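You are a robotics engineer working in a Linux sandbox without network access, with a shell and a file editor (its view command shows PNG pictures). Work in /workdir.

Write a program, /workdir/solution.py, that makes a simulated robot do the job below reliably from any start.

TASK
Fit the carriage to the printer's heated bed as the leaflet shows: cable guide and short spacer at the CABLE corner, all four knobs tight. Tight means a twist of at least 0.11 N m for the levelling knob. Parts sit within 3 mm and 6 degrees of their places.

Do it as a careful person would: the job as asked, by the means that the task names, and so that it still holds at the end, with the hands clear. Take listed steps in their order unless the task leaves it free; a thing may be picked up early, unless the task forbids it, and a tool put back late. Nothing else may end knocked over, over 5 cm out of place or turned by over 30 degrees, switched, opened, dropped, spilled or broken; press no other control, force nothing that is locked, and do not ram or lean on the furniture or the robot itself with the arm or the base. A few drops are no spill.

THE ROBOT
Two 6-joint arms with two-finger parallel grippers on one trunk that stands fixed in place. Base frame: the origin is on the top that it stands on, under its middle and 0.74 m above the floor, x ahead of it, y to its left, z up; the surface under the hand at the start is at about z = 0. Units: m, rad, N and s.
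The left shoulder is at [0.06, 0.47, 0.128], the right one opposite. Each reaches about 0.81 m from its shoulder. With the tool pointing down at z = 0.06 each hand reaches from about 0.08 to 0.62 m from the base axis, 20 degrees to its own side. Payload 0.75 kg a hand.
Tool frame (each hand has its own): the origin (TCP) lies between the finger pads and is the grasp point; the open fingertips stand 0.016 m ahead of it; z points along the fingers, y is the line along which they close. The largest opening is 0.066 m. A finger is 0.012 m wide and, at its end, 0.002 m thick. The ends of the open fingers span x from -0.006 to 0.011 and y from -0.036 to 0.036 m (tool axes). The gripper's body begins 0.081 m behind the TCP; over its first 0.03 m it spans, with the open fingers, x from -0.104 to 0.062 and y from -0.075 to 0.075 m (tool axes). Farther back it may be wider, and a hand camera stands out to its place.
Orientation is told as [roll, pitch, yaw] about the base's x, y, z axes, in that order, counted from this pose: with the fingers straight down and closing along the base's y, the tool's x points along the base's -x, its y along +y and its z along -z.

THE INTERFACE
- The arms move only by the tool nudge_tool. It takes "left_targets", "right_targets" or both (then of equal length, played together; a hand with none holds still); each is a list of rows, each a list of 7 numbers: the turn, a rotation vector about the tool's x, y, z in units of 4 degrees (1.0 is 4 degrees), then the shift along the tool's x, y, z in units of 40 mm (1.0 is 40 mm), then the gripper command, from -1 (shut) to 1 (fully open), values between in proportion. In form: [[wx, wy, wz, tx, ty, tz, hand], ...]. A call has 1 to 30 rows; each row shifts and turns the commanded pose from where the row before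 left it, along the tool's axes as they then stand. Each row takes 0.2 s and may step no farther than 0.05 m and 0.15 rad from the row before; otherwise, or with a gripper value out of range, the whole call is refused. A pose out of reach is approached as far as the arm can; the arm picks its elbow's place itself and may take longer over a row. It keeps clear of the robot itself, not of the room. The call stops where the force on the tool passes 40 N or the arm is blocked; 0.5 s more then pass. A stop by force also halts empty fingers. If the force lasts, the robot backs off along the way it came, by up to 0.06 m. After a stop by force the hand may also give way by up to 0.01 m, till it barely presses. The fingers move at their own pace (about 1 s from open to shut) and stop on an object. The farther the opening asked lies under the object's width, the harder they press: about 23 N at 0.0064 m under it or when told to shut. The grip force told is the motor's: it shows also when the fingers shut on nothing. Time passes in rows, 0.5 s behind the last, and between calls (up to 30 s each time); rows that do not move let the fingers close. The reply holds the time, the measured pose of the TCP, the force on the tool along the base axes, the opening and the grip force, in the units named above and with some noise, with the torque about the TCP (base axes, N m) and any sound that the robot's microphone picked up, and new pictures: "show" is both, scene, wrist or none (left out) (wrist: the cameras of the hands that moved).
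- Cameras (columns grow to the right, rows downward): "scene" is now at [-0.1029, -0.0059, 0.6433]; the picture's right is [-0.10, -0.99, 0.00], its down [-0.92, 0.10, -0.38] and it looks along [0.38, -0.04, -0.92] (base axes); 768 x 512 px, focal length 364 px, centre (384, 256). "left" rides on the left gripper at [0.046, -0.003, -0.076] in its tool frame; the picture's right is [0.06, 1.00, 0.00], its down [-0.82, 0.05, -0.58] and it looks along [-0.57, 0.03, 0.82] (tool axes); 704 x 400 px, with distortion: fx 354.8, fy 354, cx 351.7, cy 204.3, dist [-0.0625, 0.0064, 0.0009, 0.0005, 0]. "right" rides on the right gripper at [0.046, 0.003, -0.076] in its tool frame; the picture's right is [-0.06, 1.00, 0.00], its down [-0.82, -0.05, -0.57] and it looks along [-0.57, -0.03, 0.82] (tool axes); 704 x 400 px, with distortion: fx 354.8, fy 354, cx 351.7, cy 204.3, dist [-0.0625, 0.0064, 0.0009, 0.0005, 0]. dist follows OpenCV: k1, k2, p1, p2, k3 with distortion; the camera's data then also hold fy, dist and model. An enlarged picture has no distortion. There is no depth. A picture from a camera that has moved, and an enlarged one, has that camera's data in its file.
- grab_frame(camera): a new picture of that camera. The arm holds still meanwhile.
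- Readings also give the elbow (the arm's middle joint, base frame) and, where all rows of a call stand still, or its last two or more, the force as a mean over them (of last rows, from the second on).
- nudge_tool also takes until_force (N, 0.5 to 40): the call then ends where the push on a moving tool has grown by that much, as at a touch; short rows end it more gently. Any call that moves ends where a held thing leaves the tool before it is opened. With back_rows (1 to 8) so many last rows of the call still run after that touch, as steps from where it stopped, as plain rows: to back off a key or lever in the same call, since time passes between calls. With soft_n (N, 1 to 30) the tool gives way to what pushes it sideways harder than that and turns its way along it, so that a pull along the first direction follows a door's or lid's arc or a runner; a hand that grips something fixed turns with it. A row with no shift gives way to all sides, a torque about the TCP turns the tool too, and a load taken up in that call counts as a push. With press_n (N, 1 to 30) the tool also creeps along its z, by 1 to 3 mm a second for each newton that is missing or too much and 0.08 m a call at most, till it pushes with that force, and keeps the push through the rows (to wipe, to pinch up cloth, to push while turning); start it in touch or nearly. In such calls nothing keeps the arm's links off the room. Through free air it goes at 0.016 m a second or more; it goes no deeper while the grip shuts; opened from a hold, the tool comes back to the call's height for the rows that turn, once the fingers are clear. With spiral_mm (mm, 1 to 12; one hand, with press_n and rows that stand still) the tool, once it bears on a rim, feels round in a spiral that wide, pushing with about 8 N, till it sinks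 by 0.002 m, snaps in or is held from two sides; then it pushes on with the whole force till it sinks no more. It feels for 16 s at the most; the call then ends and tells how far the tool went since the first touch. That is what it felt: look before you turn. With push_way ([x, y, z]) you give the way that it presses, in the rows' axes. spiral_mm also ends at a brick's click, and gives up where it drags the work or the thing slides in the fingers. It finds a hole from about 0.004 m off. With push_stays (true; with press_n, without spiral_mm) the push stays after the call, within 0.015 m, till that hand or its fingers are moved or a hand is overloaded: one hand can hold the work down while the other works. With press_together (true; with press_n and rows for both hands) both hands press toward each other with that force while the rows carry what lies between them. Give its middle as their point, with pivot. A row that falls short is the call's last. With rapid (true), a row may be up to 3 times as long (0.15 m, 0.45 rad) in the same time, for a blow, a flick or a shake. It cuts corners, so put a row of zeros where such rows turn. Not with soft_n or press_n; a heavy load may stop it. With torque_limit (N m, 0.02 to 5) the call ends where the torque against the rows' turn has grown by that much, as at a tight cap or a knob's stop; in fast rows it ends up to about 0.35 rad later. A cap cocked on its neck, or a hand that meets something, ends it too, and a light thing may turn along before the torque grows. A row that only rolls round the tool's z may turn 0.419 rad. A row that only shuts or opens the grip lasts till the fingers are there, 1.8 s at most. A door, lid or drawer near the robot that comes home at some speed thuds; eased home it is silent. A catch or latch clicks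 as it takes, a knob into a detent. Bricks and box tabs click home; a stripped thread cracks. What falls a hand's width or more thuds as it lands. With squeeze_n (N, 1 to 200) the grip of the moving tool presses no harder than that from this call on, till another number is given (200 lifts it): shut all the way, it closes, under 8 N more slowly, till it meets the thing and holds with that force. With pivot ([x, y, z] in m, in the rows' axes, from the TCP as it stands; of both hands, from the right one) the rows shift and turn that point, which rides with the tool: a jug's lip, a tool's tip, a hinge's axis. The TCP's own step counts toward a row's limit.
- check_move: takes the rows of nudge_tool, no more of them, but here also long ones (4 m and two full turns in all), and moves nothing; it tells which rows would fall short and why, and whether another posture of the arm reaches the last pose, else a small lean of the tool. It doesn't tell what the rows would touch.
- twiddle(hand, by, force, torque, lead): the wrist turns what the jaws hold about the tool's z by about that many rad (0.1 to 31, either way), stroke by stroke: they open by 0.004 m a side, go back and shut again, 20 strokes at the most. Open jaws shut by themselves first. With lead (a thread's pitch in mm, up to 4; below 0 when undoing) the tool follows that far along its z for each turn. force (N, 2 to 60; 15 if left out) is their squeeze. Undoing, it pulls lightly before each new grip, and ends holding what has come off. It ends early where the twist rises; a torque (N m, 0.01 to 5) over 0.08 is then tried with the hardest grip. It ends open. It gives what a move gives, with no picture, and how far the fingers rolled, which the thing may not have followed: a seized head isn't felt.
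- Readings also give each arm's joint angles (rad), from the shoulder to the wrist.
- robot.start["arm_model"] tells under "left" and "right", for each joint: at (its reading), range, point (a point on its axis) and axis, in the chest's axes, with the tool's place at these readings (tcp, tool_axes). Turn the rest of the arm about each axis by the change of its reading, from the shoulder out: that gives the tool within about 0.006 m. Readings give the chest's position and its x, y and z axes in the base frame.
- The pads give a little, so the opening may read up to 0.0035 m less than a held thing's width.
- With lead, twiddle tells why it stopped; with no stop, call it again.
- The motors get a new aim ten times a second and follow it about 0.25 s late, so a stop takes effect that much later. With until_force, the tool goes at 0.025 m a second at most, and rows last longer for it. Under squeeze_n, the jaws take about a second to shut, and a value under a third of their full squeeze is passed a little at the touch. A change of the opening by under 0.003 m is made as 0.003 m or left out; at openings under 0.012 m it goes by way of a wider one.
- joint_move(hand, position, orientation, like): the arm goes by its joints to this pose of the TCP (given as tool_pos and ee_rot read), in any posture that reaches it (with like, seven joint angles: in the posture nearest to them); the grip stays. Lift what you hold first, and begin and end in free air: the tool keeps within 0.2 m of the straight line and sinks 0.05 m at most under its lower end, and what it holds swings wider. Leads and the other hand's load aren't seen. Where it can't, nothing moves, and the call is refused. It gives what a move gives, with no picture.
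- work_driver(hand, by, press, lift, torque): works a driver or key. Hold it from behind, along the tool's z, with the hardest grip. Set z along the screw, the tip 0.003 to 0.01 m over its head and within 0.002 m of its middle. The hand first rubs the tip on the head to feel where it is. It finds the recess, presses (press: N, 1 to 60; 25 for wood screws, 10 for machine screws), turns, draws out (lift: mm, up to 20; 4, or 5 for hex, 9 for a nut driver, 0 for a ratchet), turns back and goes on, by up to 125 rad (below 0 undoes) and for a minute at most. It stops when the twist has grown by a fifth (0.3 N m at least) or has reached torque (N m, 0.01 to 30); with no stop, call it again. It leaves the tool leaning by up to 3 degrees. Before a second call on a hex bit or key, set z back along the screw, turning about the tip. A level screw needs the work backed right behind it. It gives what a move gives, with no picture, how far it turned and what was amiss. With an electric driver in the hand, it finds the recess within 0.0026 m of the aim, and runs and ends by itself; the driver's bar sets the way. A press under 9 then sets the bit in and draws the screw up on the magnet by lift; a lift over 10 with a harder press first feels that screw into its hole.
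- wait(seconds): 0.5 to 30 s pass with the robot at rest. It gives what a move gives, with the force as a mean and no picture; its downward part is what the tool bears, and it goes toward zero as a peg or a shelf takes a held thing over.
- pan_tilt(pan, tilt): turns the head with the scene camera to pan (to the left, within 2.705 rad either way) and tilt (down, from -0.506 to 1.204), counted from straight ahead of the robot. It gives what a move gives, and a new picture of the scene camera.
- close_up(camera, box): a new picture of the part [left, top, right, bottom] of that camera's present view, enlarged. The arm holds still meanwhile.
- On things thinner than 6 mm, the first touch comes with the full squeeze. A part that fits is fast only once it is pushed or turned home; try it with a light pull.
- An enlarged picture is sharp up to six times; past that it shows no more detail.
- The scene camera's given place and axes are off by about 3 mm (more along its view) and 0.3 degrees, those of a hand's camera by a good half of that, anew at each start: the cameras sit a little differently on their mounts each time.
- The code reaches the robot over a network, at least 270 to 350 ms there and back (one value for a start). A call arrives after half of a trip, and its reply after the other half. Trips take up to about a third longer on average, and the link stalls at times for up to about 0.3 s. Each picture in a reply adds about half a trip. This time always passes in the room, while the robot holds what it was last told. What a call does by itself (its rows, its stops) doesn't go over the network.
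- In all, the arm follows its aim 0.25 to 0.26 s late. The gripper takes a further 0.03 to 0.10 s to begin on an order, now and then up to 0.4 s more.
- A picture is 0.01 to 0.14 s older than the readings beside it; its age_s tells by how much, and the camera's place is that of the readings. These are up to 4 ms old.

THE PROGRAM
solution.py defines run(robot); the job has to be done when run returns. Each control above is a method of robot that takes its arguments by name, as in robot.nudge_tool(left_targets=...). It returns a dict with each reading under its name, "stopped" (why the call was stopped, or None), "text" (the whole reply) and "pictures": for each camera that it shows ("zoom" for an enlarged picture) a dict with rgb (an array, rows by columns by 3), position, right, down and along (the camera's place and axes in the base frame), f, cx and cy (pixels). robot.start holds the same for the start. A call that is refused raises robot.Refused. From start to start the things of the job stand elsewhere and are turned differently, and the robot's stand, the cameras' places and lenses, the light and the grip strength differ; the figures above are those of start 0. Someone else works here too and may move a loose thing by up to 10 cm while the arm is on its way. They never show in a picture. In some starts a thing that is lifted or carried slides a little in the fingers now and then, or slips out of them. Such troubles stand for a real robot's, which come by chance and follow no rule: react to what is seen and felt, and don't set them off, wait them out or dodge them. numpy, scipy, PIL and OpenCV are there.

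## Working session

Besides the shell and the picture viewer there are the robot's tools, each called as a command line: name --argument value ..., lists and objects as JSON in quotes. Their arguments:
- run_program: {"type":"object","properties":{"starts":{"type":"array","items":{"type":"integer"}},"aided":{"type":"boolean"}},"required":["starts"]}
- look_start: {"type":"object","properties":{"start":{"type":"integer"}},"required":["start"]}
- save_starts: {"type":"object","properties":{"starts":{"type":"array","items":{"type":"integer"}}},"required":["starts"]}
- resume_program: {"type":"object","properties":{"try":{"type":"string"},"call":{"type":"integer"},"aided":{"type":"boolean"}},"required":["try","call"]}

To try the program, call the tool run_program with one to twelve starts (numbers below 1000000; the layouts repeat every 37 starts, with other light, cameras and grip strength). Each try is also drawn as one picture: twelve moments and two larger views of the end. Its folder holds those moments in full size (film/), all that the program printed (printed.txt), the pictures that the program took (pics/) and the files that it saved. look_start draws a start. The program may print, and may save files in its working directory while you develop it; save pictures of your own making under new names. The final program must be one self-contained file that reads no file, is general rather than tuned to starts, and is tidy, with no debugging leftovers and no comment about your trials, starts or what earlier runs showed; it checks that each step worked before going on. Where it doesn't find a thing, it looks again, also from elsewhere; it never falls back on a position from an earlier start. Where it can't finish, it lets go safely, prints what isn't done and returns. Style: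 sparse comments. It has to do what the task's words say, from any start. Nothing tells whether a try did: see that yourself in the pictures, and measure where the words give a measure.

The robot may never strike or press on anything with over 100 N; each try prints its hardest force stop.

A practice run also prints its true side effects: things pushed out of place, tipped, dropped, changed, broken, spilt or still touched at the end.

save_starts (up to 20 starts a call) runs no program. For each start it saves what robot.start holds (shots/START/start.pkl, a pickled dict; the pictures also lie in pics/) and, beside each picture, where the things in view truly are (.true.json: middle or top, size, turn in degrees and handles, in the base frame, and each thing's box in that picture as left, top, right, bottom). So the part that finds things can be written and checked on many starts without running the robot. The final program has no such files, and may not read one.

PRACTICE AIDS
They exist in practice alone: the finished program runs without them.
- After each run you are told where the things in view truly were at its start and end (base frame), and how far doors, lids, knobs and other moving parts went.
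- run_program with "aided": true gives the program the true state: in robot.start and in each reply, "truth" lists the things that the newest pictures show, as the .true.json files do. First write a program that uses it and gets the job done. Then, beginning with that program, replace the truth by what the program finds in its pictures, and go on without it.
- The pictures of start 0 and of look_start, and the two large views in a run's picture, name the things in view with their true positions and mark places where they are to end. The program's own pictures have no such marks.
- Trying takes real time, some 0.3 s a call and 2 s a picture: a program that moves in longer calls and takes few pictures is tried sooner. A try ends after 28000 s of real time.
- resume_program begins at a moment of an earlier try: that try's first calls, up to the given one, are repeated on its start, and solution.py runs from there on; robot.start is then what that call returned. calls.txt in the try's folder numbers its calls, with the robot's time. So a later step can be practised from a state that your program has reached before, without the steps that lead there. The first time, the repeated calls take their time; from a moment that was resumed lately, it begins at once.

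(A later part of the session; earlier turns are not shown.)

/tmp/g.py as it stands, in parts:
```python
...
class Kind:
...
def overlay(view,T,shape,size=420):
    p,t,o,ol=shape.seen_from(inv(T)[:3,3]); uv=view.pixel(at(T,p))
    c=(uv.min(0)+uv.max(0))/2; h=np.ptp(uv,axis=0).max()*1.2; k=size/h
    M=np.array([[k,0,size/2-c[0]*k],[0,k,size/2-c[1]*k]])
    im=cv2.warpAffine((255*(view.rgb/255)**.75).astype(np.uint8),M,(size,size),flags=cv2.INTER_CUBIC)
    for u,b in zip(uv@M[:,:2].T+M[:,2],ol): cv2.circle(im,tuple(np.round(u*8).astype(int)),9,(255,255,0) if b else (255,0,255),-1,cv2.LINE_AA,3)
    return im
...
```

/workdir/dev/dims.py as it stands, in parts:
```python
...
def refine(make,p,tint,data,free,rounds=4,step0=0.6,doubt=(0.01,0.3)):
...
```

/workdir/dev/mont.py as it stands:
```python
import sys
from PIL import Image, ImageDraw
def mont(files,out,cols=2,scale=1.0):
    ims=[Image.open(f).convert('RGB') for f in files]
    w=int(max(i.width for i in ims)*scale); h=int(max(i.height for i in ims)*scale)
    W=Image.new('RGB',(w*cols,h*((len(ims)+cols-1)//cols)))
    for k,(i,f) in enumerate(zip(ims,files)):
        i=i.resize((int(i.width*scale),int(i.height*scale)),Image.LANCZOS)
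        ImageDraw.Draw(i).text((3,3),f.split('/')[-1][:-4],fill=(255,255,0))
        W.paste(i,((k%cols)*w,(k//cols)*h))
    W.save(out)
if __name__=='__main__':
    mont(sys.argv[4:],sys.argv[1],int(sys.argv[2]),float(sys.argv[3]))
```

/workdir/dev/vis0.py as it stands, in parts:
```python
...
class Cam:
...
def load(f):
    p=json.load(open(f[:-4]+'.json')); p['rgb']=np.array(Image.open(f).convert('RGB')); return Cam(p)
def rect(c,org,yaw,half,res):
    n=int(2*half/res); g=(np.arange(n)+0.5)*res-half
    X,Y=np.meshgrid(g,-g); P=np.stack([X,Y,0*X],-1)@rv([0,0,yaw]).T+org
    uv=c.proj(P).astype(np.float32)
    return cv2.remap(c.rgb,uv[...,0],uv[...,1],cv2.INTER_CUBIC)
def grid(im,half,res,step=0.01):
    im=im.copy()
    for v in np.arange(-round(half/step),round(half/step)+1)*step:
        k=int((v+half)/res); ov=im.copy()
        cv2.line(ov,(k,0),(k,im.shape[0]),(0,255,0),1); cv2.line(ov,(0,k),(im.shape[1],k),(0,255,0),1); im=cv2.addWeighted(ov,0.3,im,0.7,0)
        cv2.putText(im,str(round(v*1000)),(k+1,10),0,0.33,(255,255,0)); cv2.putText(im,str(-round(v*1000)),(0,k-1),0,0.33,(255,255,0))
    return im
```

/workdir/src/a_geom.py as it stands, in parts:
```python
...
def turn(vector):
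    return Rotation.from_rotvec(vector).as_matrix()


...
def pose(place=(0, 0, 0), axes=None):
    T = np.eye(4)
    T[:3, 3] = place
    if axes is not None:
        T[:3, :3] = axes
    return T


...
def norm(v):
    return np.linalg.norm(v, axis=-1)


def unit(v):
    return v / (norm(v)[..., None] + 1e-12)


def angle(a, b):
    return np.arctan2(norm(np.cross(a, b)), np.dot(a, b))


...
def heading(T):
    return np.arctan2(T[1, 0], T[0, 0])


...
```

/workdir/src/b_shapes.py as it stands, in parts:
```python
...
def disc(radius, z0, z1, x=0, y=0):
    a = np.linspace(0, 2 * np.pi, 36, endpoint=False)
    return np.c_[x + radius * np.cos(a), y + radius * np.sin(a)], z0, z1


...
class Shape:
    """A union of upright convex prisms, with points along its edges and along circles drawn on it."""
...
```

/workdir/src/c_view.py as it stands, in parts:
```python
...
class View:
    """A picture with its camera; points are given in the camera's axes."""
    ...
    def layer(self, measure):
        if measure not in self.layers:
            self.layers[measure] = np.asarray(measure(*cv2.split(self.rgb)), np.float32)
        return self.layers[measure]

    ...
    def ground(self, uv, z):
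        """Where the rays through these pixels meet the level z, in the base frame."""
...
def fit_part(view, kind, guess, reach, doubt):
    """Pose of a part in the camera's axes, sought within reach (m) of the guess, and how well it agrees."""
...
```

View /tmp/m1.png

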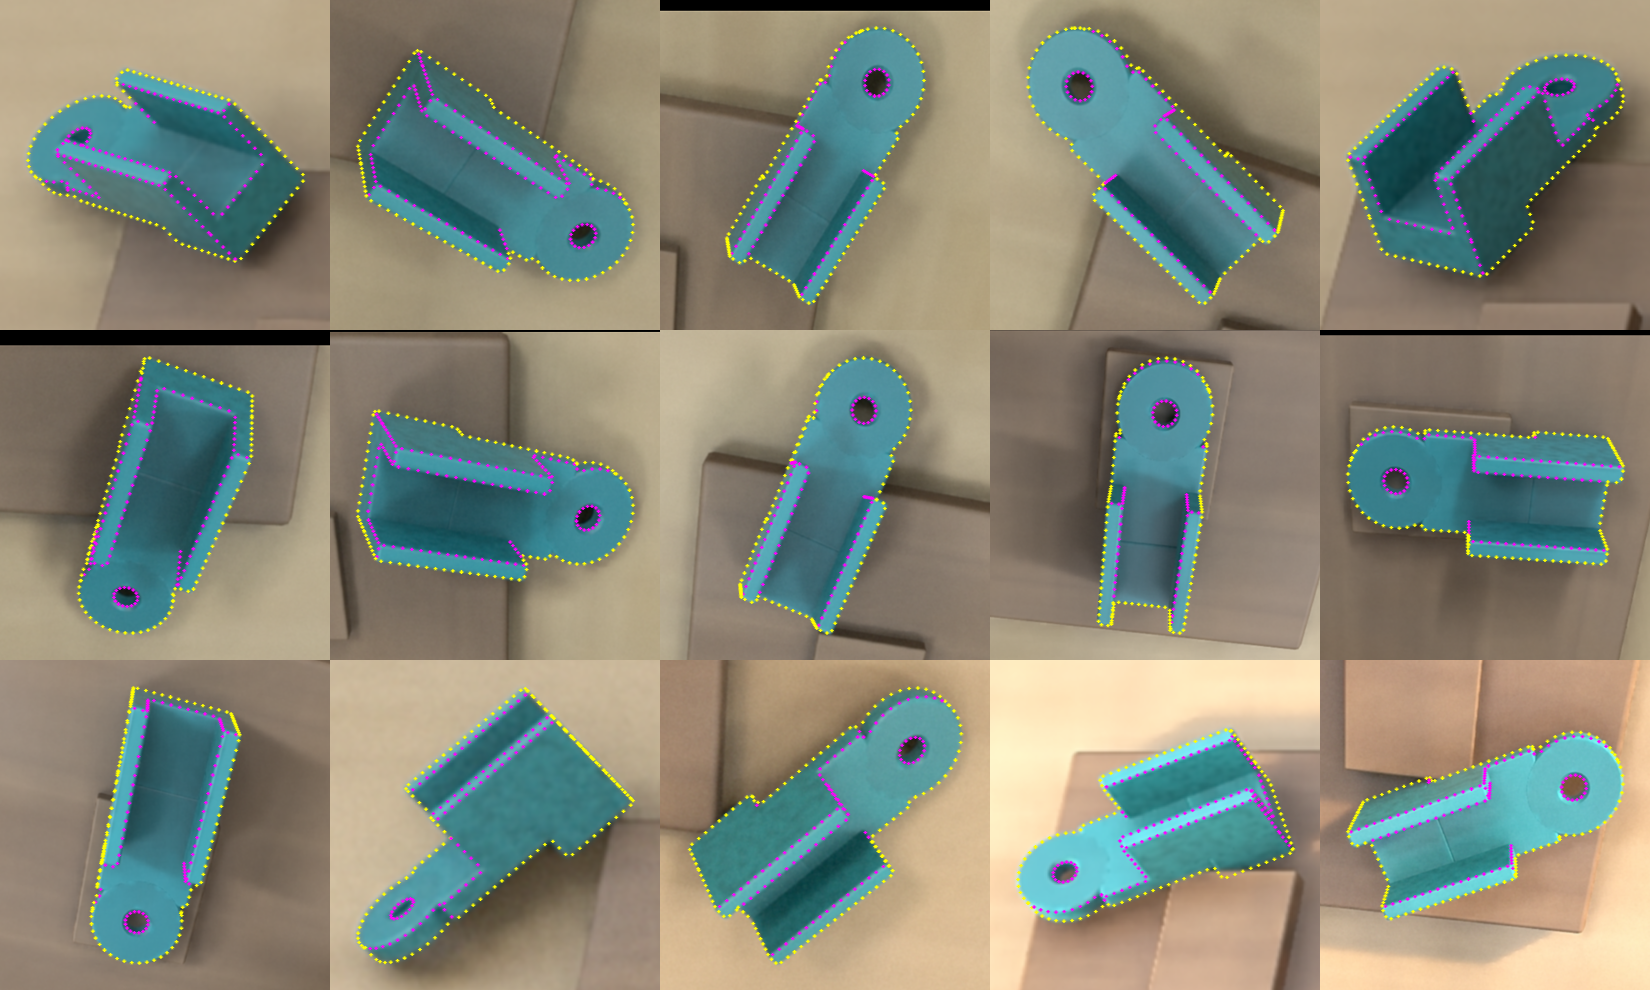

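```bash
cd /workdir/dev; cat > g2.py <<'E'
from dims import *
def spacer(h):
    return lambda p: Shape([disc(p[0],0,p[1])],[(0,0,p[1],p[2]),(0,0,p[1]-0.6,p[3])])
def knob(p): return Shape([disc(p[0],p[4],p[1]-p[4]),disc(p[3],0,p[1])],[(0,0,p[1],p[2])],2.5)
tiles=[]
for name,make,p0,tint,free in [('short spacer',spacer(14),[7.8,14,3.1,2.3],cool,[1,2,3]),('long spacer',spacer(18),[7.8,18,3.1,2.3],reddish,[1,2,3]),('levelling knob',knob,[19.7,14,2.3,18.5,1.0],reddish,[1,2,3,4])]:
    data=[]; K=Kind(make(p0),tint)
    for s in (0,1,2,7,8,11):
        L=pickle.load(open(f'/workdir/runs/006_start{s}/log.pkl','rb'))
        for t in L:
            if t[0]=='z'+name:
                pic=t[4]['pictures']['zoom']; v=View(pic)
                m=(v.layer(tint)>0.7)&(v.rgb.sum(2)>(200 if tint is cool else 0))
                n,lab,st,cen=cv2.connectedComponentsWithStats(m.astype(np.uint8))
                ok=[i for i in range(1,n) if st[i,4]>(12000 if 'knob' in name else 2500)]
                if not ok: continue
                i=min(ok,key=lambda i:norm(cen[i]-[352,198])); c=v.ground(cen[i],0.015); res=[]
                for w in [0*EX]+([0.45*EX,-0.45*EX,0.45*EY,-0.45*EY] if 'knob' in name else []):
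                    R=turn(w); res.append(fit_part(v,K,inv(v.pose)@pose(c-R@K.shape.middle,R),0.005,(0.015,0.3)))
                T,sc=max(res,key=lambda r:r[1]); W=v.pose@T
                print(name,s,np.array([r[1] for r in res]),W[:3,3]*1e3,round(np.degrees(angle(W[:3,2],EZ)),1)); data.append((pic,T))
    p,views,Ts=refine(make,p0,tint,data,free,4,0.3)
    tiles+=([overlay(v,T,make(p),330) for v,T in zip(views,Ts)]*2)[:5]
Image.fromarray(np.vstack([np.hstack(tiles[i:i+5]) for i in (0,5,10)])).save('/tmp/m1.png')
E
python3 g2.py
```

```text
short spacer 0 [0.791] [233.137 376.4     8.453] 3.8
short spacer 1 [0.824] [274.705 370.304  12.915] 0.8
short spacer 2 [0.824] [197.596 295.167   9.462] 2.2
short spacer 7 [0.822] [235.077 304.744  12.352] 4.2
short spacer 11 [0.835] [301.036 318.512  13.823] 2.1
0 0.1755 [ 7.8 14.   3.4  2.3]
1 0.1617 [ 7.8  13.64  3.22  2.3 ]
2 0.1565 [ 7.8   13.748  3.22   2.3  ]
3 0.1547 [ 7.8   13.554  3.22   2.3  ]
long spacer 0 [0.887] [243.579 311.406   7.452] 4.3
long spacer 1 [0.845] [275.6   319.104  11.551] 0.5
long spacer 2 [0.866] [235.181 243.955   9.048] 2.0
long spacer 7 [0.856] [284.522 238.385  11.394] 4.1
long spacer 8 [0.823] [276.08  281.405  11.114] 2.5
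long spacer 11 [0.896] [267.485 247.675  13.628] 1.8
0 0.144 [ 7.8 18.3  3.4  2.3]
1 0.136 [ 7.8  17.94  3.22  2.3 ]
2 0.1291 [ 7.8  17.94  3.22  2.3 ]
3 0.1303 [ 7.8   17.875  3.22   2.3  ]
levelling knob 0 [0.411 0.333 0.313 0.314 0.318] [133.388 269.373   0.917] 11.1
levelling knob 1 [0.527 0.297 0.393 0.293 0.418] [ 70.336 326.196  -1.524] 6.4
levelling knob 2 [0.482 0.356 0.464 0.364 0.509] [ 60.556 200.454  -3.253] 21.7
levelling knob 7 [0.387 0.508 0.478 0.385 0.566] [170.943 126.549   6.16 ] 14.8
levelling knob 8 [0.416 0.325 0.468 0.388 0.443] [124.849 275.405   4.643] 20.5
levelling knob 11 [0.345 0.336 0.348 0.391 0.398] [164.795 146.297  11.291] 35.1
0 0.2951 [19.7 14.3  2.3 19.7  1.3]
1 0.2914 [19.7  14.3   2.84 19.7   1.48]
2 0.2792 [19.7   14.084  2.84  19.7    1.912]
3 0.3445 [19.7   13.954  2.84  19.7    1.977]
```

View /tmp/m1.png

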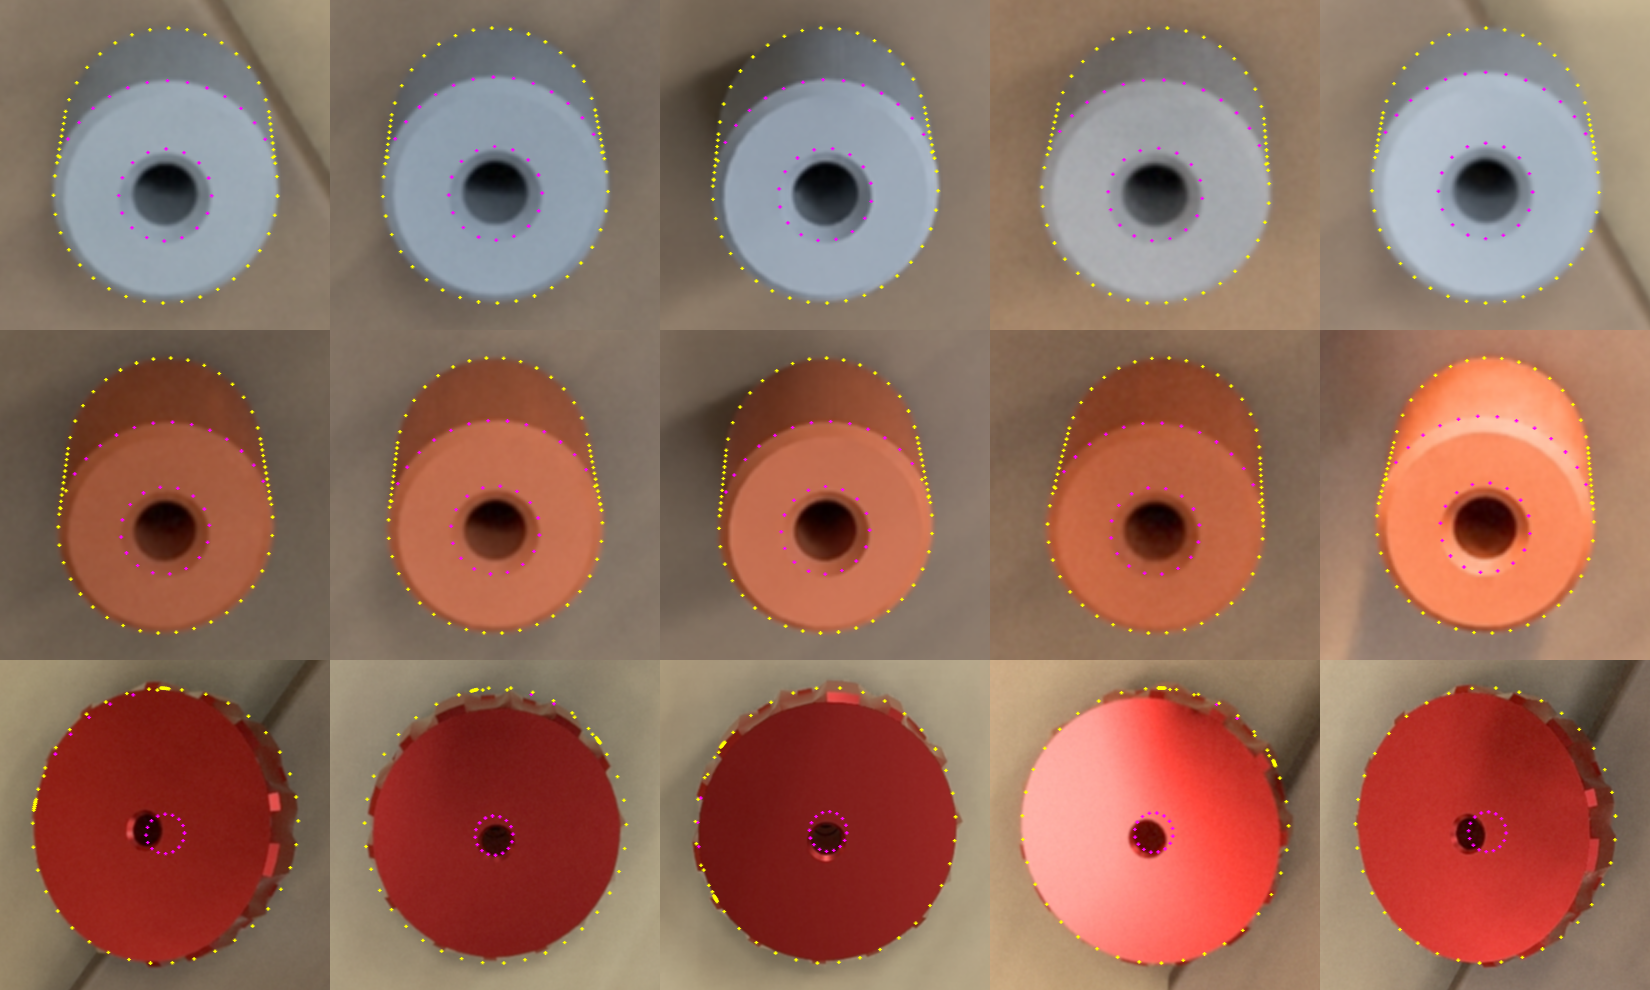

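```bash
cd /workdir; python3 - <<'E'
from PIL import Image
import numpy as np, glob
print(sorted(f.split('/')[-1] for f in glob.glob('runs/004_start12/pics/*.png')))
E
python3 dev/mont.py /tmp/m1.png 2 1.1 runs/004_start12/pics/{018,002,028,036}_zoom.png
```

```text
['000_left.png', '000_right.png', '000_scene.png', '001_zoom.png', '002_zoom.png', '003_zoom.png', '005_left.png', '007_zoom.png', '009_left.png', '011_zoom.png', '013_left.png', '014_zoom.png', '017_left.png', '018_zoom.png', '021_left.png', '022_zoom.png', '023_zoom.png', '027_right.png', '028_zoom.png', '031_right.png', '032_zoom.png', '034_right.png', '036_zoom.png']
```

View /tmp/m1.png

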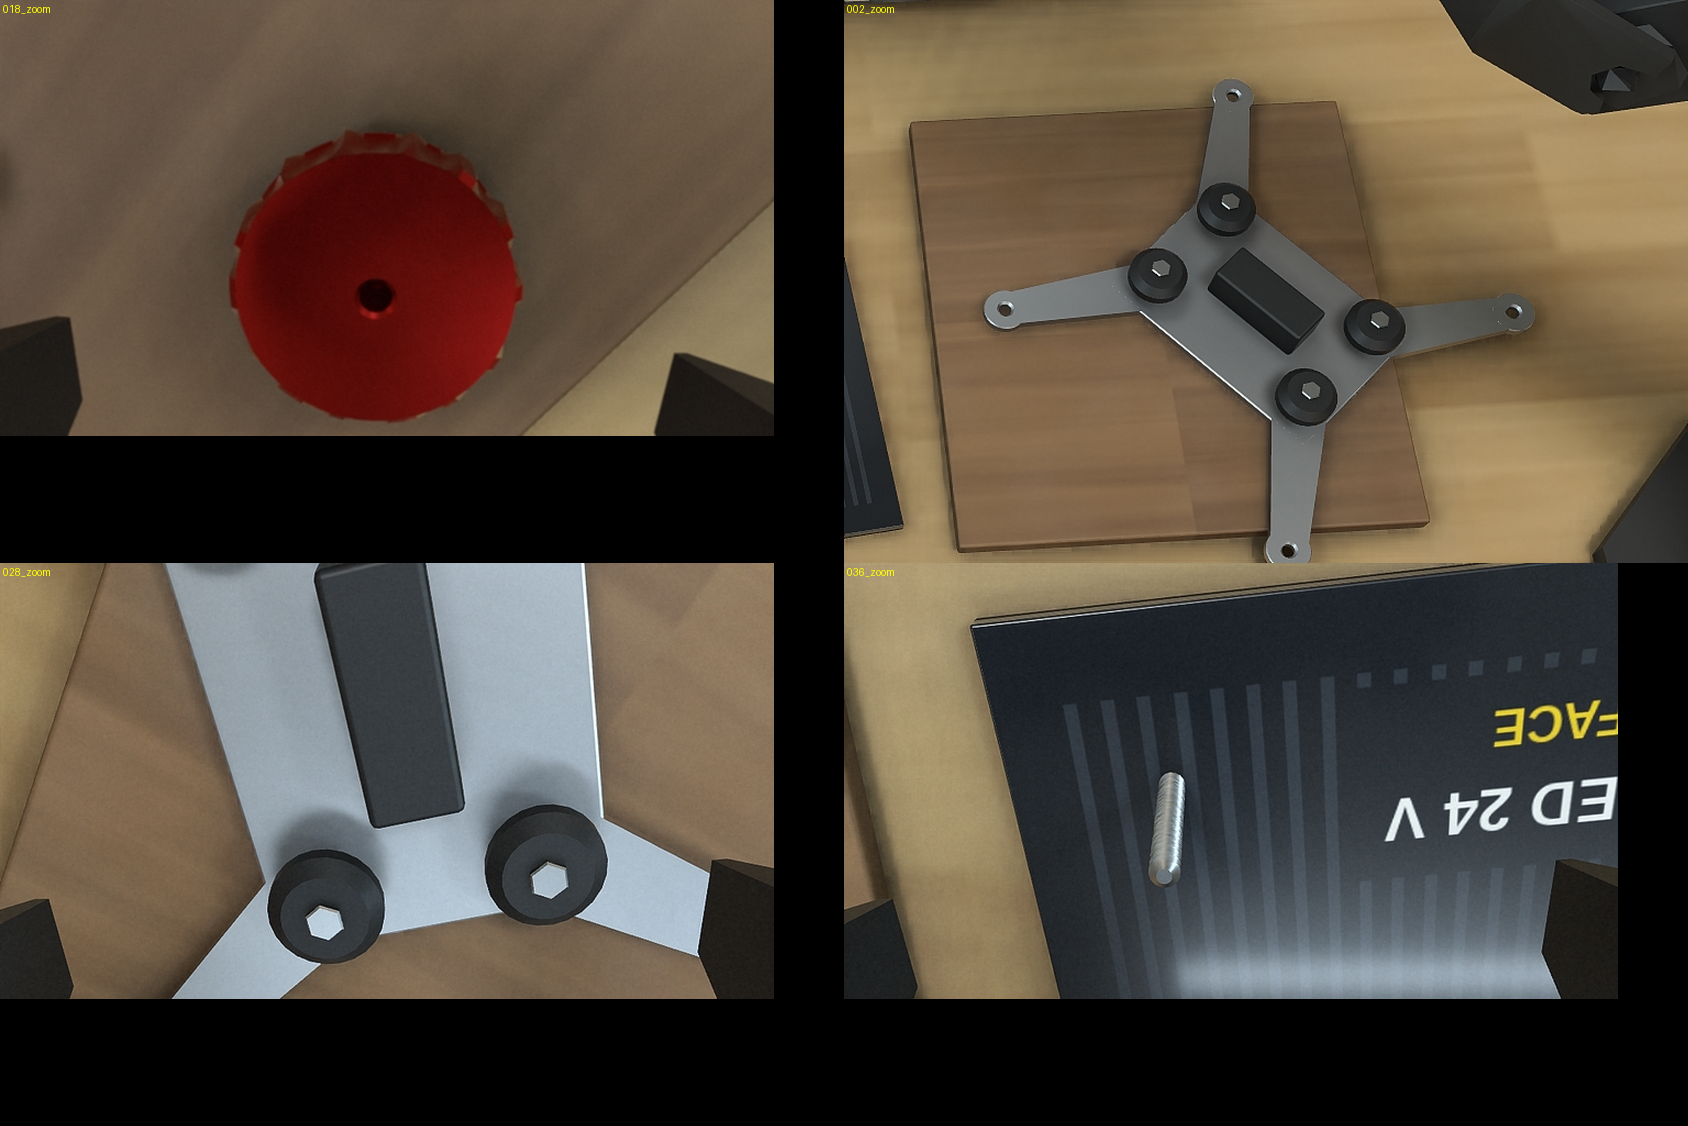

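```bash
cd /workdir; cat > src/b_shapes.py <<'E'

# ---------------------------------------------------------------- shapes (given in mm, origin under the bore)

def slab(outline, z0, z1):
    return [np.c_[outline, np.full(len(outline), z)] for z in (z0, z1)]


def box(x0, x1, y0, y1, z0, z1):
    return slab([[x0, y0], [x1, y0], [x1, y1], [x0, y1]], z0, z1)


def disc(radius, z0, z1, x=0, y=0, top=None, sides=36):
    a = np.linspace(0, 2 * np.pi, sides, endpoint=False)
    ring = np.c_[np.cos(a), np.sin(a), 0 * a]
    return [ring * radius + [x, y, z0], ring * (top or radius) + [x, y, z1]]


class Shape:
    """A union of convex solids, each between a low and a high outline, with points along its edges and bores."""

    def __init__(self, solids, bores=(), step=1.5):
        edges, planes, self.first, self.corners = [], [], [], []

        def edge(a, b, n1, n2, smooth=False):
            count = max(1, round(norm(b - a) / MM / step))
            edges.extend(np.r_[a + (b - a) * (k + 0.5) / count, unit(b - a), n1, n2, smooth] for k in range(count))

        for low, high in np.array(solids, object) if 0 else solids:
            low, high = low * MM, high * MM
            normals = unit(np.cross(np.roll(low, -1, 0) - low, high - low) / MM ** 2)
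            self.first.append(len(planes))
            self.corners.append(np.vstack([low, high]))
            planes += [np.r_[n, n @ p] for n, p in zip([*normals, EZ, -EZ], [*low, high[0], low[0]])]
            for i, n in enumerate(normals):
                j = (i + 1) % len(low)
                edge(high[i], high[j], n, EZ)
                edge(low[i], low[j], n, -EZ)
                edge(low[i], high[i], n, normals[i - 1], len(low) > 8)
        self.planes, edges = np.array(planes), np.array(edges)
        p, n1, n2 = edges[:, :3], edges[:, 6:9], edges[:, 9:12]
        edges = list(edges[~(self.holds(p + (0.5 * n1 - 0.15 * n2) * MM) | self.holds(p + (0.5 * n2 - 0.15 * n1) * MM))])
        for x, y, z, radius in bores:
            rim = disc(radius, z, z, x, y, sides=20)[0] * MM
            for a, b in zip(rim, np.roll(rim, -1, 0)):
                edge(a, b, 2 * EZ, 2 * EZ)
        self.edges = np.array(edges)
        self.hull = np.vstack(self.corners)
        self.middle = (self.hull.min(0) + self.hull.max(0)) / 2
        self.radius = norm(self.hull - self.middle).max()

    def holds(self, points):
        depth = points @ self.planes[:, :3].T - self.planes[:, 3]
        return (np.maximum.reduceat(depth, self.first, 1) < 0).any(1)

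    def seen_from(self, eye):
        """Visible edge points, their tangents and outward directions, and whether they lie on the outline."""
        p, t, n1, n2, smooth = np.split(self.edges, [3, 6, 9, 12], 1)
        f1, f2 = ((eye - p) * n1).sum(1) > 0, ((eye - p) * n2).sum(1) > 0
        keep = (f1 != f2) | (f1 & f2 & (smooth[:, 0] == 0))
        p, t, out = p[keep], t[keep], (n1 + n2)[keep]
        slope = (p + 0.28 * MM * out - eye) @ self.planes[:, :3].T + 1e-12
        reach = (self.planes[:, 3] - self.planes[:, :3] @ eye) / slope
        enter = np.maximum.reduceat(np.where(slope < 0, reach, -np.inf), self.first, 1)
        hit = enter < np.minimum.reduceat(np.where(slope > 0, reach, np.inf), self.first, 1)
        shown = ~(hit & (enter < 1)).any(1)
        return p[shown], t[shown], unit(out[shown]), ~hit.any(1)[shown]

E
sed -i 's/np.array(solids, object) if 0 else solids/solids/' src/b_shapes.py
cd dev; cat > g3.py <<'E'
from dims import *
from g1 import overlay
def knob(p): return Shape([disc(p[0],p[4],p[1],top=p[3],sides=60)],[(0,0,p[1]-0.7,p[2])],2.5)
tiles=[]
name='levelling knob'; p0=[19.5,14,2.1,18.7,0.8]
data=[]; K=Kind(knob(p0),reddish)
for s in (0,1,2,7,8,11):
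    L=pickle.load(open(f'/workdir/runs/006_start{s}/log.pkl','rb'))
    kn=[o for t in L if t[0]=='scene' for o in t[4]['truth'] if o['name']==name]
    for t in L:
        if t[0]=='z'+name:
            pic=t[4]['pictures']['zoom']; v=View(pic)
            m=(v.layer(reddish)>0.7)
            n,lab,st,cen=cv2.connectedComponentsWithStats(m.astype(np.uint8))
            ok=[i for i in range(1,n) if st[i,4]>12000]
            i=min(ok,key=lambda i:norm(cen[i]-[352,198])); c=v.ground(cen[i],0.015); res=[]
            for w in [0*EX]+[turn(EZ*k*np.pi/3)@EX*0.45 for k in range(6)]:
                R=turn(w); res.append(fit_part(v,K,inv(v.pose)@pose(c-R@K.shape.middle,R),0.005,(0.015,0.3)))
            T,sc=max(res,key=lambda r:r[1]); W=v.pose@T
            print(s,np.array([r[1] for r in res]),np.round([np.degrees(angle((v.pose@r[0])[:3,2],EZ)) for r in res]),W[:3,3]*1e3,round(np.degrees(angle(W[:3,2],EZ)),1),max(o['tilt'] for o in kn)); data.append((pic,T))
p,views,Ts=refine(knob,p0,reddish,data,[2,3,4],3,0.3)
tiles=[overlay(v,T,knob(p),500) for v,T in zip(views,Ts)]
Image.fromarray(np.vstack([np.hstack(tiles[i:i+3]) for i in (0,3)])).save('/tmp/m1.png')
# carriage
import vis0
L=pickle.load(open(f'/workdir/runs/006_start0/log.pkl','rb'))
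o=[o for t in L if t[0]=='scene' for o in t[4]['truth'] if o['name']=='bed carriage'][0]
c=vis0.Cam([t for t in L if t[0]=='zcarr'][0][4]['pictures']['zoom'])
im=vis0.grid(vis0.rect(c,np.r_[o['centre'][:2],0.011],np.radians(o['yaw']),0.1,0.0002),0.1,0.0002); Image.fromarray(im).save('/tmp/m2.png')
E
python3 g3.py
```

```text
0 [0.536 0.412 0.41  0.418 0.538 0.487 0.328] [14.  7.  5. 28. 21. 25. 26.] [130.754 269.059   7.435] 21.5 32
1 [0.588 0.426 0.393 0.364 0.635 0.629 0.393] [13. 13. 12. 23. 19. 20. 25.] [ 69.802 325.596   4.788] 19.2 0
2 [0.632 0.398 0.451 0.571 0.482 0.301 0.369] [13. 21.  7. 15. 20. 22. 28.] [ 58.443 202.212  -0.908] 13.0 0
7 [0.519 0.426 0.463 0.361 0.618 0.542 0.5  ] [17. 14. 16. 25. 20. 17. 25.] [169.063 124.595   7.336] 20.4 11
8 [0.411 0.407 0.458 0.358 0.496 0.579 0.369] [11.  6.  7. 28. 24. 17. 28.] [125.804 278.337   9.646] 16.8 27
11 [0.5   0.387 0.378 0.311 0.412 0.459 0.352] [10.  4.  5. 30. 24. 17. 24.] [161.095 146.176  10.383] 10.2 30
0 0.3155 [19.5 14.   1.5 18.7  0.8]
1 0.3017 [19.5  14.    1.5  18.52  0.8 ]
2 0.3223 [19.5   14.     1.716 18.52   0.692]
```

View /tmp/m1.png

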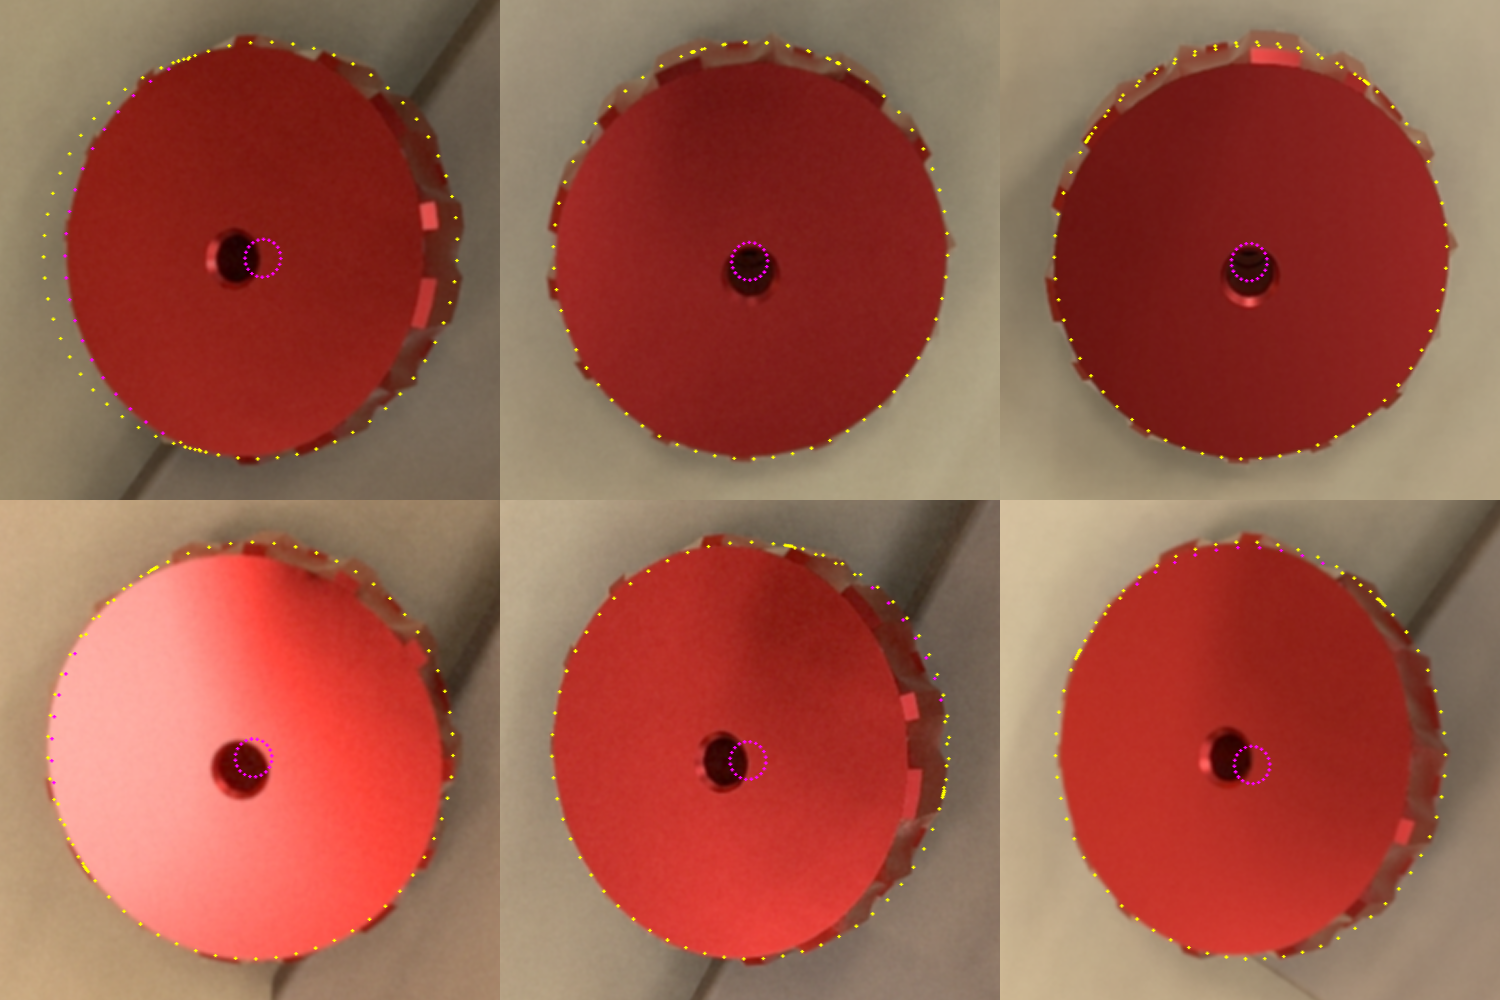

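View /tmp/m2.png

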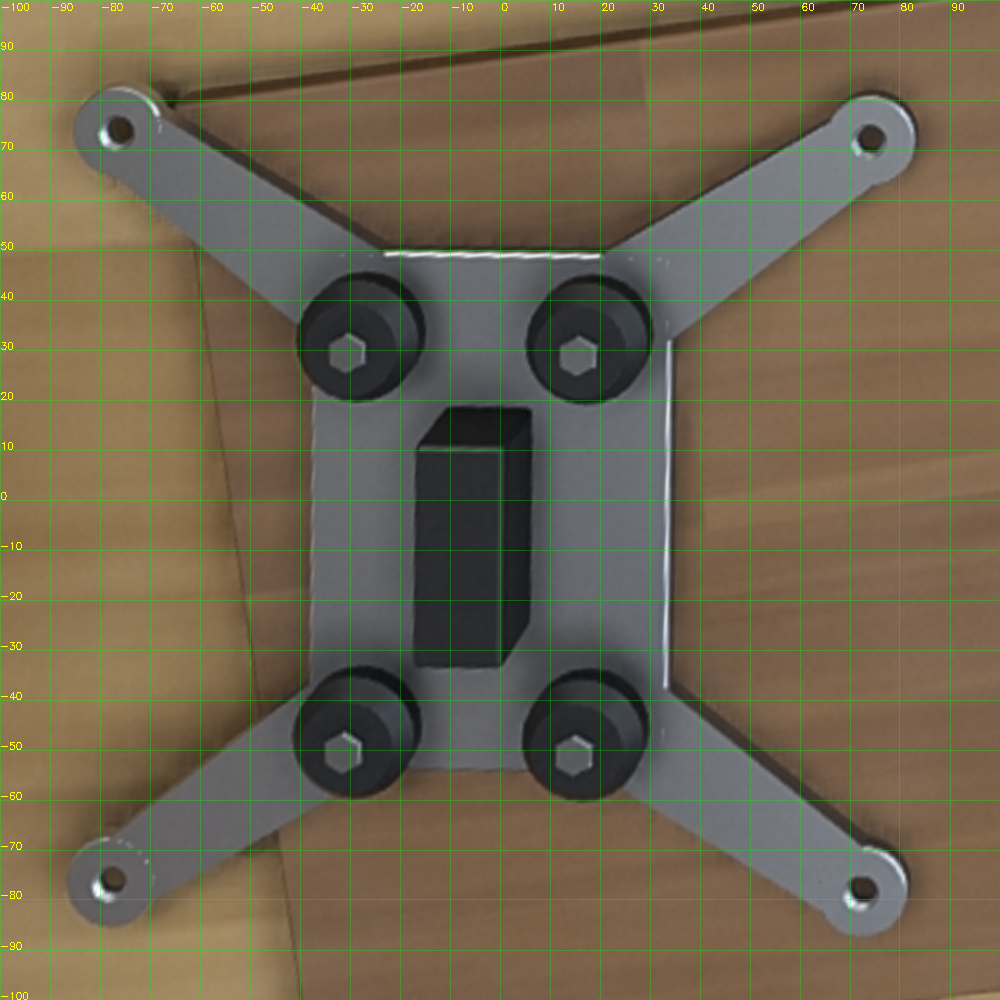

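```bash
cd /workdir/dev; cat > /tmp/k.py <<'E'
import sys; sys.path.insert(0,'/workdir/dev')
from g1 import *
out=[]
for run,ss in (('006',(0,1,2,7,8,11)),('005',(0,12,8,17,19,3))):
  for s in ss:
    L=pickle.load(open(f'/workdir/runs/{run}_start{s}/log.pkl','rb'))
    for t in L:
        for k,pic in t[4].get('pictures',{}).items():
            if t[0] in('C','start','width'): continue
            v=View(pic); m=(v.layer(reddish)>0.8)&(v.rgb[...,1]<0.33*v.rgb[...,0])
            n,lab,st,cen=cv2.connectedComponentsWithStats(m.astype(np.uint8))
            for i in range(1,n):
                x,y,w,h,a=st[i]
                if a<2500 or x<3 or y<3 or x+w>v.size[0]-3 or y+h>v.size[1]-3 or a<0.7*w*h or a>0.87*w*h: continue
                c=v.ground(cen[i],0.015); ang=np.degrees(angle(v.pose[:3,3]-c,EZ))
                if ang>42 and max(w,h)<200:
                    k_=300/(max(w,h)*1.3); M=np.array([[k_,0,150-cen[i][0]*k_],[0,k_,150-cen[i][1]*k_]])
                    im=cv2.warpAffine((255*(np.array(pic['rgb'])/255)**.6).astype(np.uint8),M,(300,300),flags=cv2.INTER_CUBIC)
                    if k!='zoom' or t[0][:2]!='zt': im=im[::-1,::-1].copy()
                    cv2.putText(im,'%d %s'%(ang,t[0]),(2,12),0,.5,(255,255,0)); out.append((ang*max(w,h)**.5,im))
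out.sort(key=lambda o:-o[0]); print(len(out)); tl=[o[1] for o in out[:10]]
Image.fromarray(np.vstack([np.hstack(tl[i:i+5]) for i in (0,5)])).save('/tmp/m1.png')
E
python3 /tmp/k.py
```

```text
23
```

View /tmp/m1.png

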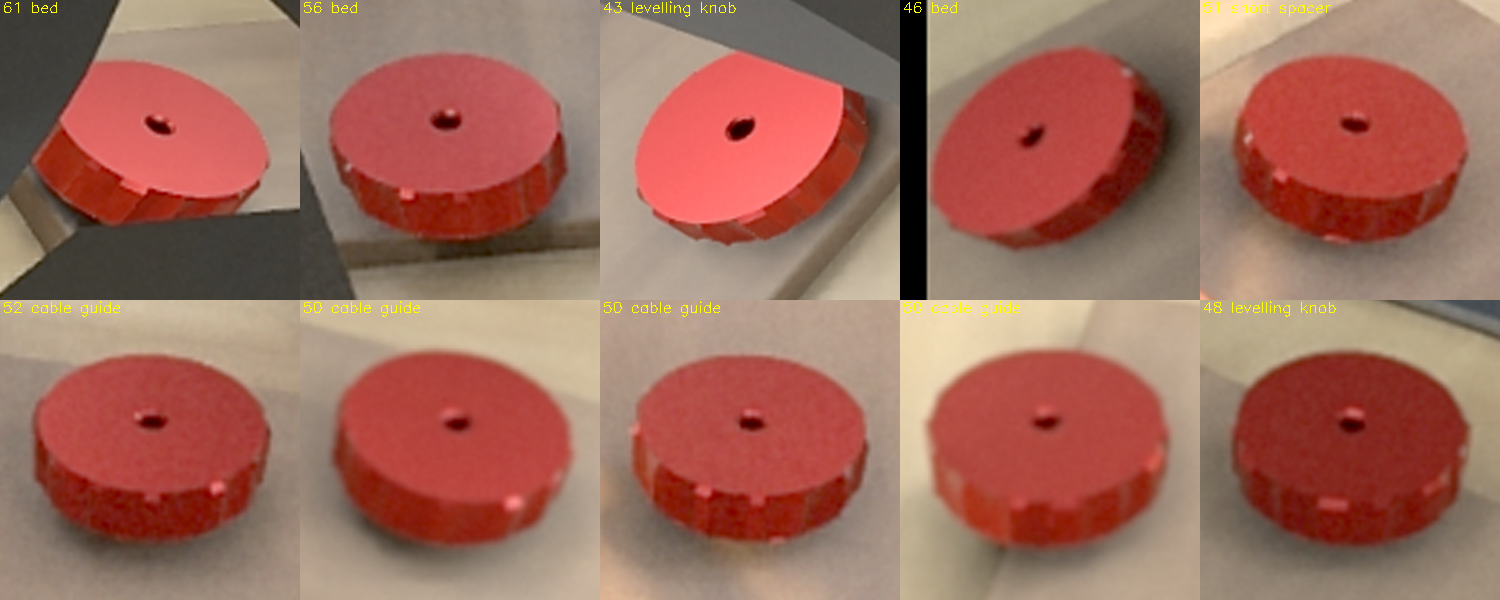

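```bash
cd /workdir/dev; cat > g3.py <<'E'
from dims import *
from g1 import overlay
def knob(p): return Shape([disc(p[0],p[4],p[1],top=p[3],sides=60),disc(8,0,p[4]+1)],[(0,0,p[1]-0.7,p[2])],2.5)
tiles=[]
name='levelling knob'; p0=[19.6,14,2.0,18.8,5.5]
data=[]; K=Kind(knob(p0),reddish)
for s in (0,1,2,7,8,11):
    L=pickle.load(open(f'/workdir/runs/006_start{s}/log.pkl','rb'))
    kn=[o for t in L if t[0]=='scene' for o in t[4]['truth'] if o['name']==name]
    for t in L:
        if t[0]=='z'+name:
            pic=t[4]['pictures']['zoom']; v=View(pic)
            m=(v.layer(reddish)>0.7)
            n,lab,st,cen=cv2.connectedComponentsWithStats(m.astype(np.uint8))
            ok=[i for i in range(1,n) if st[i,4]>12000]
            i=min(ok,key=lambda i:norm(cen[i]-[352,198])); c=v.ground(cen[i],0.015); res=[]
            for w in [0*EX]+[turn(EZ*k*np.pi/3)@EX*0.45 for k in range(6)]:
                R=turn(w); res.append(fit_part(v,K,inv(v.pose)@pose(c-R@[0,0,0.011],R),0.004,(0.015,0.15)))
            T,sc=max(res,key=lambda r:r[1]); W=v.pose@T
            print(s,np.array([r[1] for r in res]),np.round([np.degrees(angle((v.pose@r[0])[:3,2],EZ)) for r in res]),W[:3,3]*1e3,round(np.degrees(angle(W[:3,2],EZ)),1),max(o['tilt'] for o in kn)); data.append((pic,T))
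p,views,Ts=refine(knob,p0,reddish,data,[2,3,4],3,0.3)
print([round(np.degrees(angle((v.pose@T)[:3,2],EZ))) for v,T in zip(views,Ts)])
tiles=[overlay(v,T,knob(p),400) for v,T in zip(views,Ts)]
Image.fromarray(np.vstack([np.hstack(tiles[i:i+3]) for i in (0,3)])).save('/tmp/m1.png')
E
python3 g3.py
cat > g4.py <<'E'
from dims import *
from g1 import overlay
def carriage(p):
    t,px,py,ax,ay,hw,bx,by,bz,wr,wz,wt,wr2,rh,wx,wy=p
    s=[box(-px,px,-py,py,0,t),box(-bx,bx,-by,by,t-1,bz)]; b=[]
    for i in(1,-1):
        for j in(1,-1):
            o=np.array([[ax,py],[px-12,ay-9],[px,ay],[75+hw*.53,75-hw*.85],[75-hw*.53,75+hw*.85]])
            o=np.array([[ax,py],[px,ay],[75+hw*.53,75-hw*.85],[75-hw*.53,75+hw*.85]])*[i,j]
            s+=[slab(o[::i*j],0,t),disc(9,0,t,75*i,75*j,sides=24),disc(wr,t+2,wz,wx*i,wy*j,sides=24),disc(wr,wz,wt,wx*i,wy*j,top=wr2,sides=24)]
            b.append((75*i,75*j,t-0.8,rh))
    return Shape(s,b,3)
p0=[3,36,52,22,35,7,9,22,20,12.2,8,12,9,2.5,23,40]
K=Kind(carriage(p0),cool); data=[]
for s in (0,1,2,7,8,11):
    L=pickle.load(open(f'/workdir/runs/006_start{s}/log.pkl','rb'))
    o=[o for t in L if t[0]=='scene' for o in t[4]['truth'] if o['name']=='bed carriage'][0]
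    pic=[t for t in L if t[0]=='zcarr'][0][4]['pictures']['zoom']; v=View(pic)
    T,sc=fit_part(v,K,inv(v.pose)@pose([*o['centre'][:2],0.008],turn(EZ*np.radians(o['yaw']))),0.01,(0.01,0.02)); W=v.pose@T
    print(s,sc,W[:3,3]*1e3,np.degrees(heading(W)),o['centre'],o['yaw'],o['tilt']); data.append((pic,T))
import json
for f in('028_zoom',):
    pic=json.load(open(f'/workdir/runs/004_start12/pics/{f}.json')); pic['rgb']=np.array(Image.open(f'/workdir/runs/004_start12/pics/{f}.png').convert('RGB')); v=View(pic)
    o=[o for o in json.load(open('/workdir/shots/12/pics/000_scene.true.json')) if o['name']=='bed carriage'][0]
    T,sc=max([fit_part(v,K,inv(v.pose)@pose(np.r_[o['centre'][:2],0.008]+d,turn(EZ*np.radians(o['yaw']))),0.012,(0.02,0.1)) for d in np.array([[0,0,0],[1,0,0],[-1,0,0],[0,1,0],[0,-1,0]])*0.01],key=lambda r:r[1]); print(sc); data+=[(pic,T)]*2
p,views,Ts=refine(carriage,p0,cool,data,range(16),3,0.6,(0.01,0.05))
tiles=[overlay(v,T,carriage(p),700) for v,T in zip(views,Ts)]
Image.fromarray(np.hstack([tiles[1],tiles[-1]])).save('/tmp/m2.png')
E
time python3 g4.py
```

```text
0 [0.5   0.437 0.437 0.345 0.412 0.487 0.387] [ 7.  9.  4. 22. 31. 26. 26.] [133.153 270.527   2.945] 7.5 32
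1 [0.723 0.513 0.521 0.454 0.483 0.575 0.412] [ 2.  9.  9. 18. 19. 19. 21.] [ 69.064 328.543   3.054] 2.3 0
2 [0.58  0.555 0.529 0.496 0.403 0.566 0.467] [ 3. 10.  5. 19. 29. 20. 22.] [ 57.957 202.24   -3.421] 3.3 0
7 [0.487 0.471 0.487 0.487 0.607 0.579 0.546] [ 0. 12.  9. 16. 19. 22. 21.] [169.711 124.181   4.986] 18.9 11
8 [0.492 0.403 0.492 0.412 0.552 0.571 0.521] [ 4.  6.  3. 25. 21. 30. 26.] [128.257 277.995   7.725] 30.4 27
11 [0.475 0.424 0.412 0.361 0.452 0.712 0.429] [ 5.  5.  9. 21. 25. 29. 23.] [164.863 146.206  10.993] 28.9 30
0 0.2427 [19.6 14.   2.3 18.5  4.9]
1 0.3141 [19.6  14.    2.66 18.5   5.08]
2 0.298 [19.6   14.     2.768 18.5    5.08 ]
[14, 9, 17, 20, 29, 30]
0 0.7518518518518519 [ 227.027 -273.852    8.51 ] 84.33745983361773 [0.225, -0.272, 0.018] 85.0 0
1 0.7422552664188352 [ 234.778 -250.229    6.842] -112.70658604784923 [0.235, -0.251, 0.018] -113.0 0
2 0.7784653465346535 [ 227.829 -268.237    8.206] -103.49052367567653 [0.228, -0.269, 0.018] -103.0 0
7 0.7564259485924113 [ 264.961 -311.776    9.198] -20.36743572405712 [0.267, -0.311, 0.018] -20.0 0
8 0.7425742574257426 [ 196.794 -285.57    11.254] -20.16438974326436 [0.194, -0.277, 0.018] -20.0 0
11 0.7592592592592593 [ 223.439 -296.105    8.538] 148.30285671634726 [0.218, -0.301, 0.018] 148.0 0Traceback (most recent call last):
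  File "/workdir/dev/g4.py", line 24, in <module>
    o=[o for o in json.load(open('/workdir/shots/12/pics/000_scene.true.json')) if o['name']=='bed carriage'][0]
                                                                                   ~^^^^^^^^
TypeError: string indices must be integers, not 'str'

real	0m0.782s
user	0m1.317s
sys	0m0.056s
```

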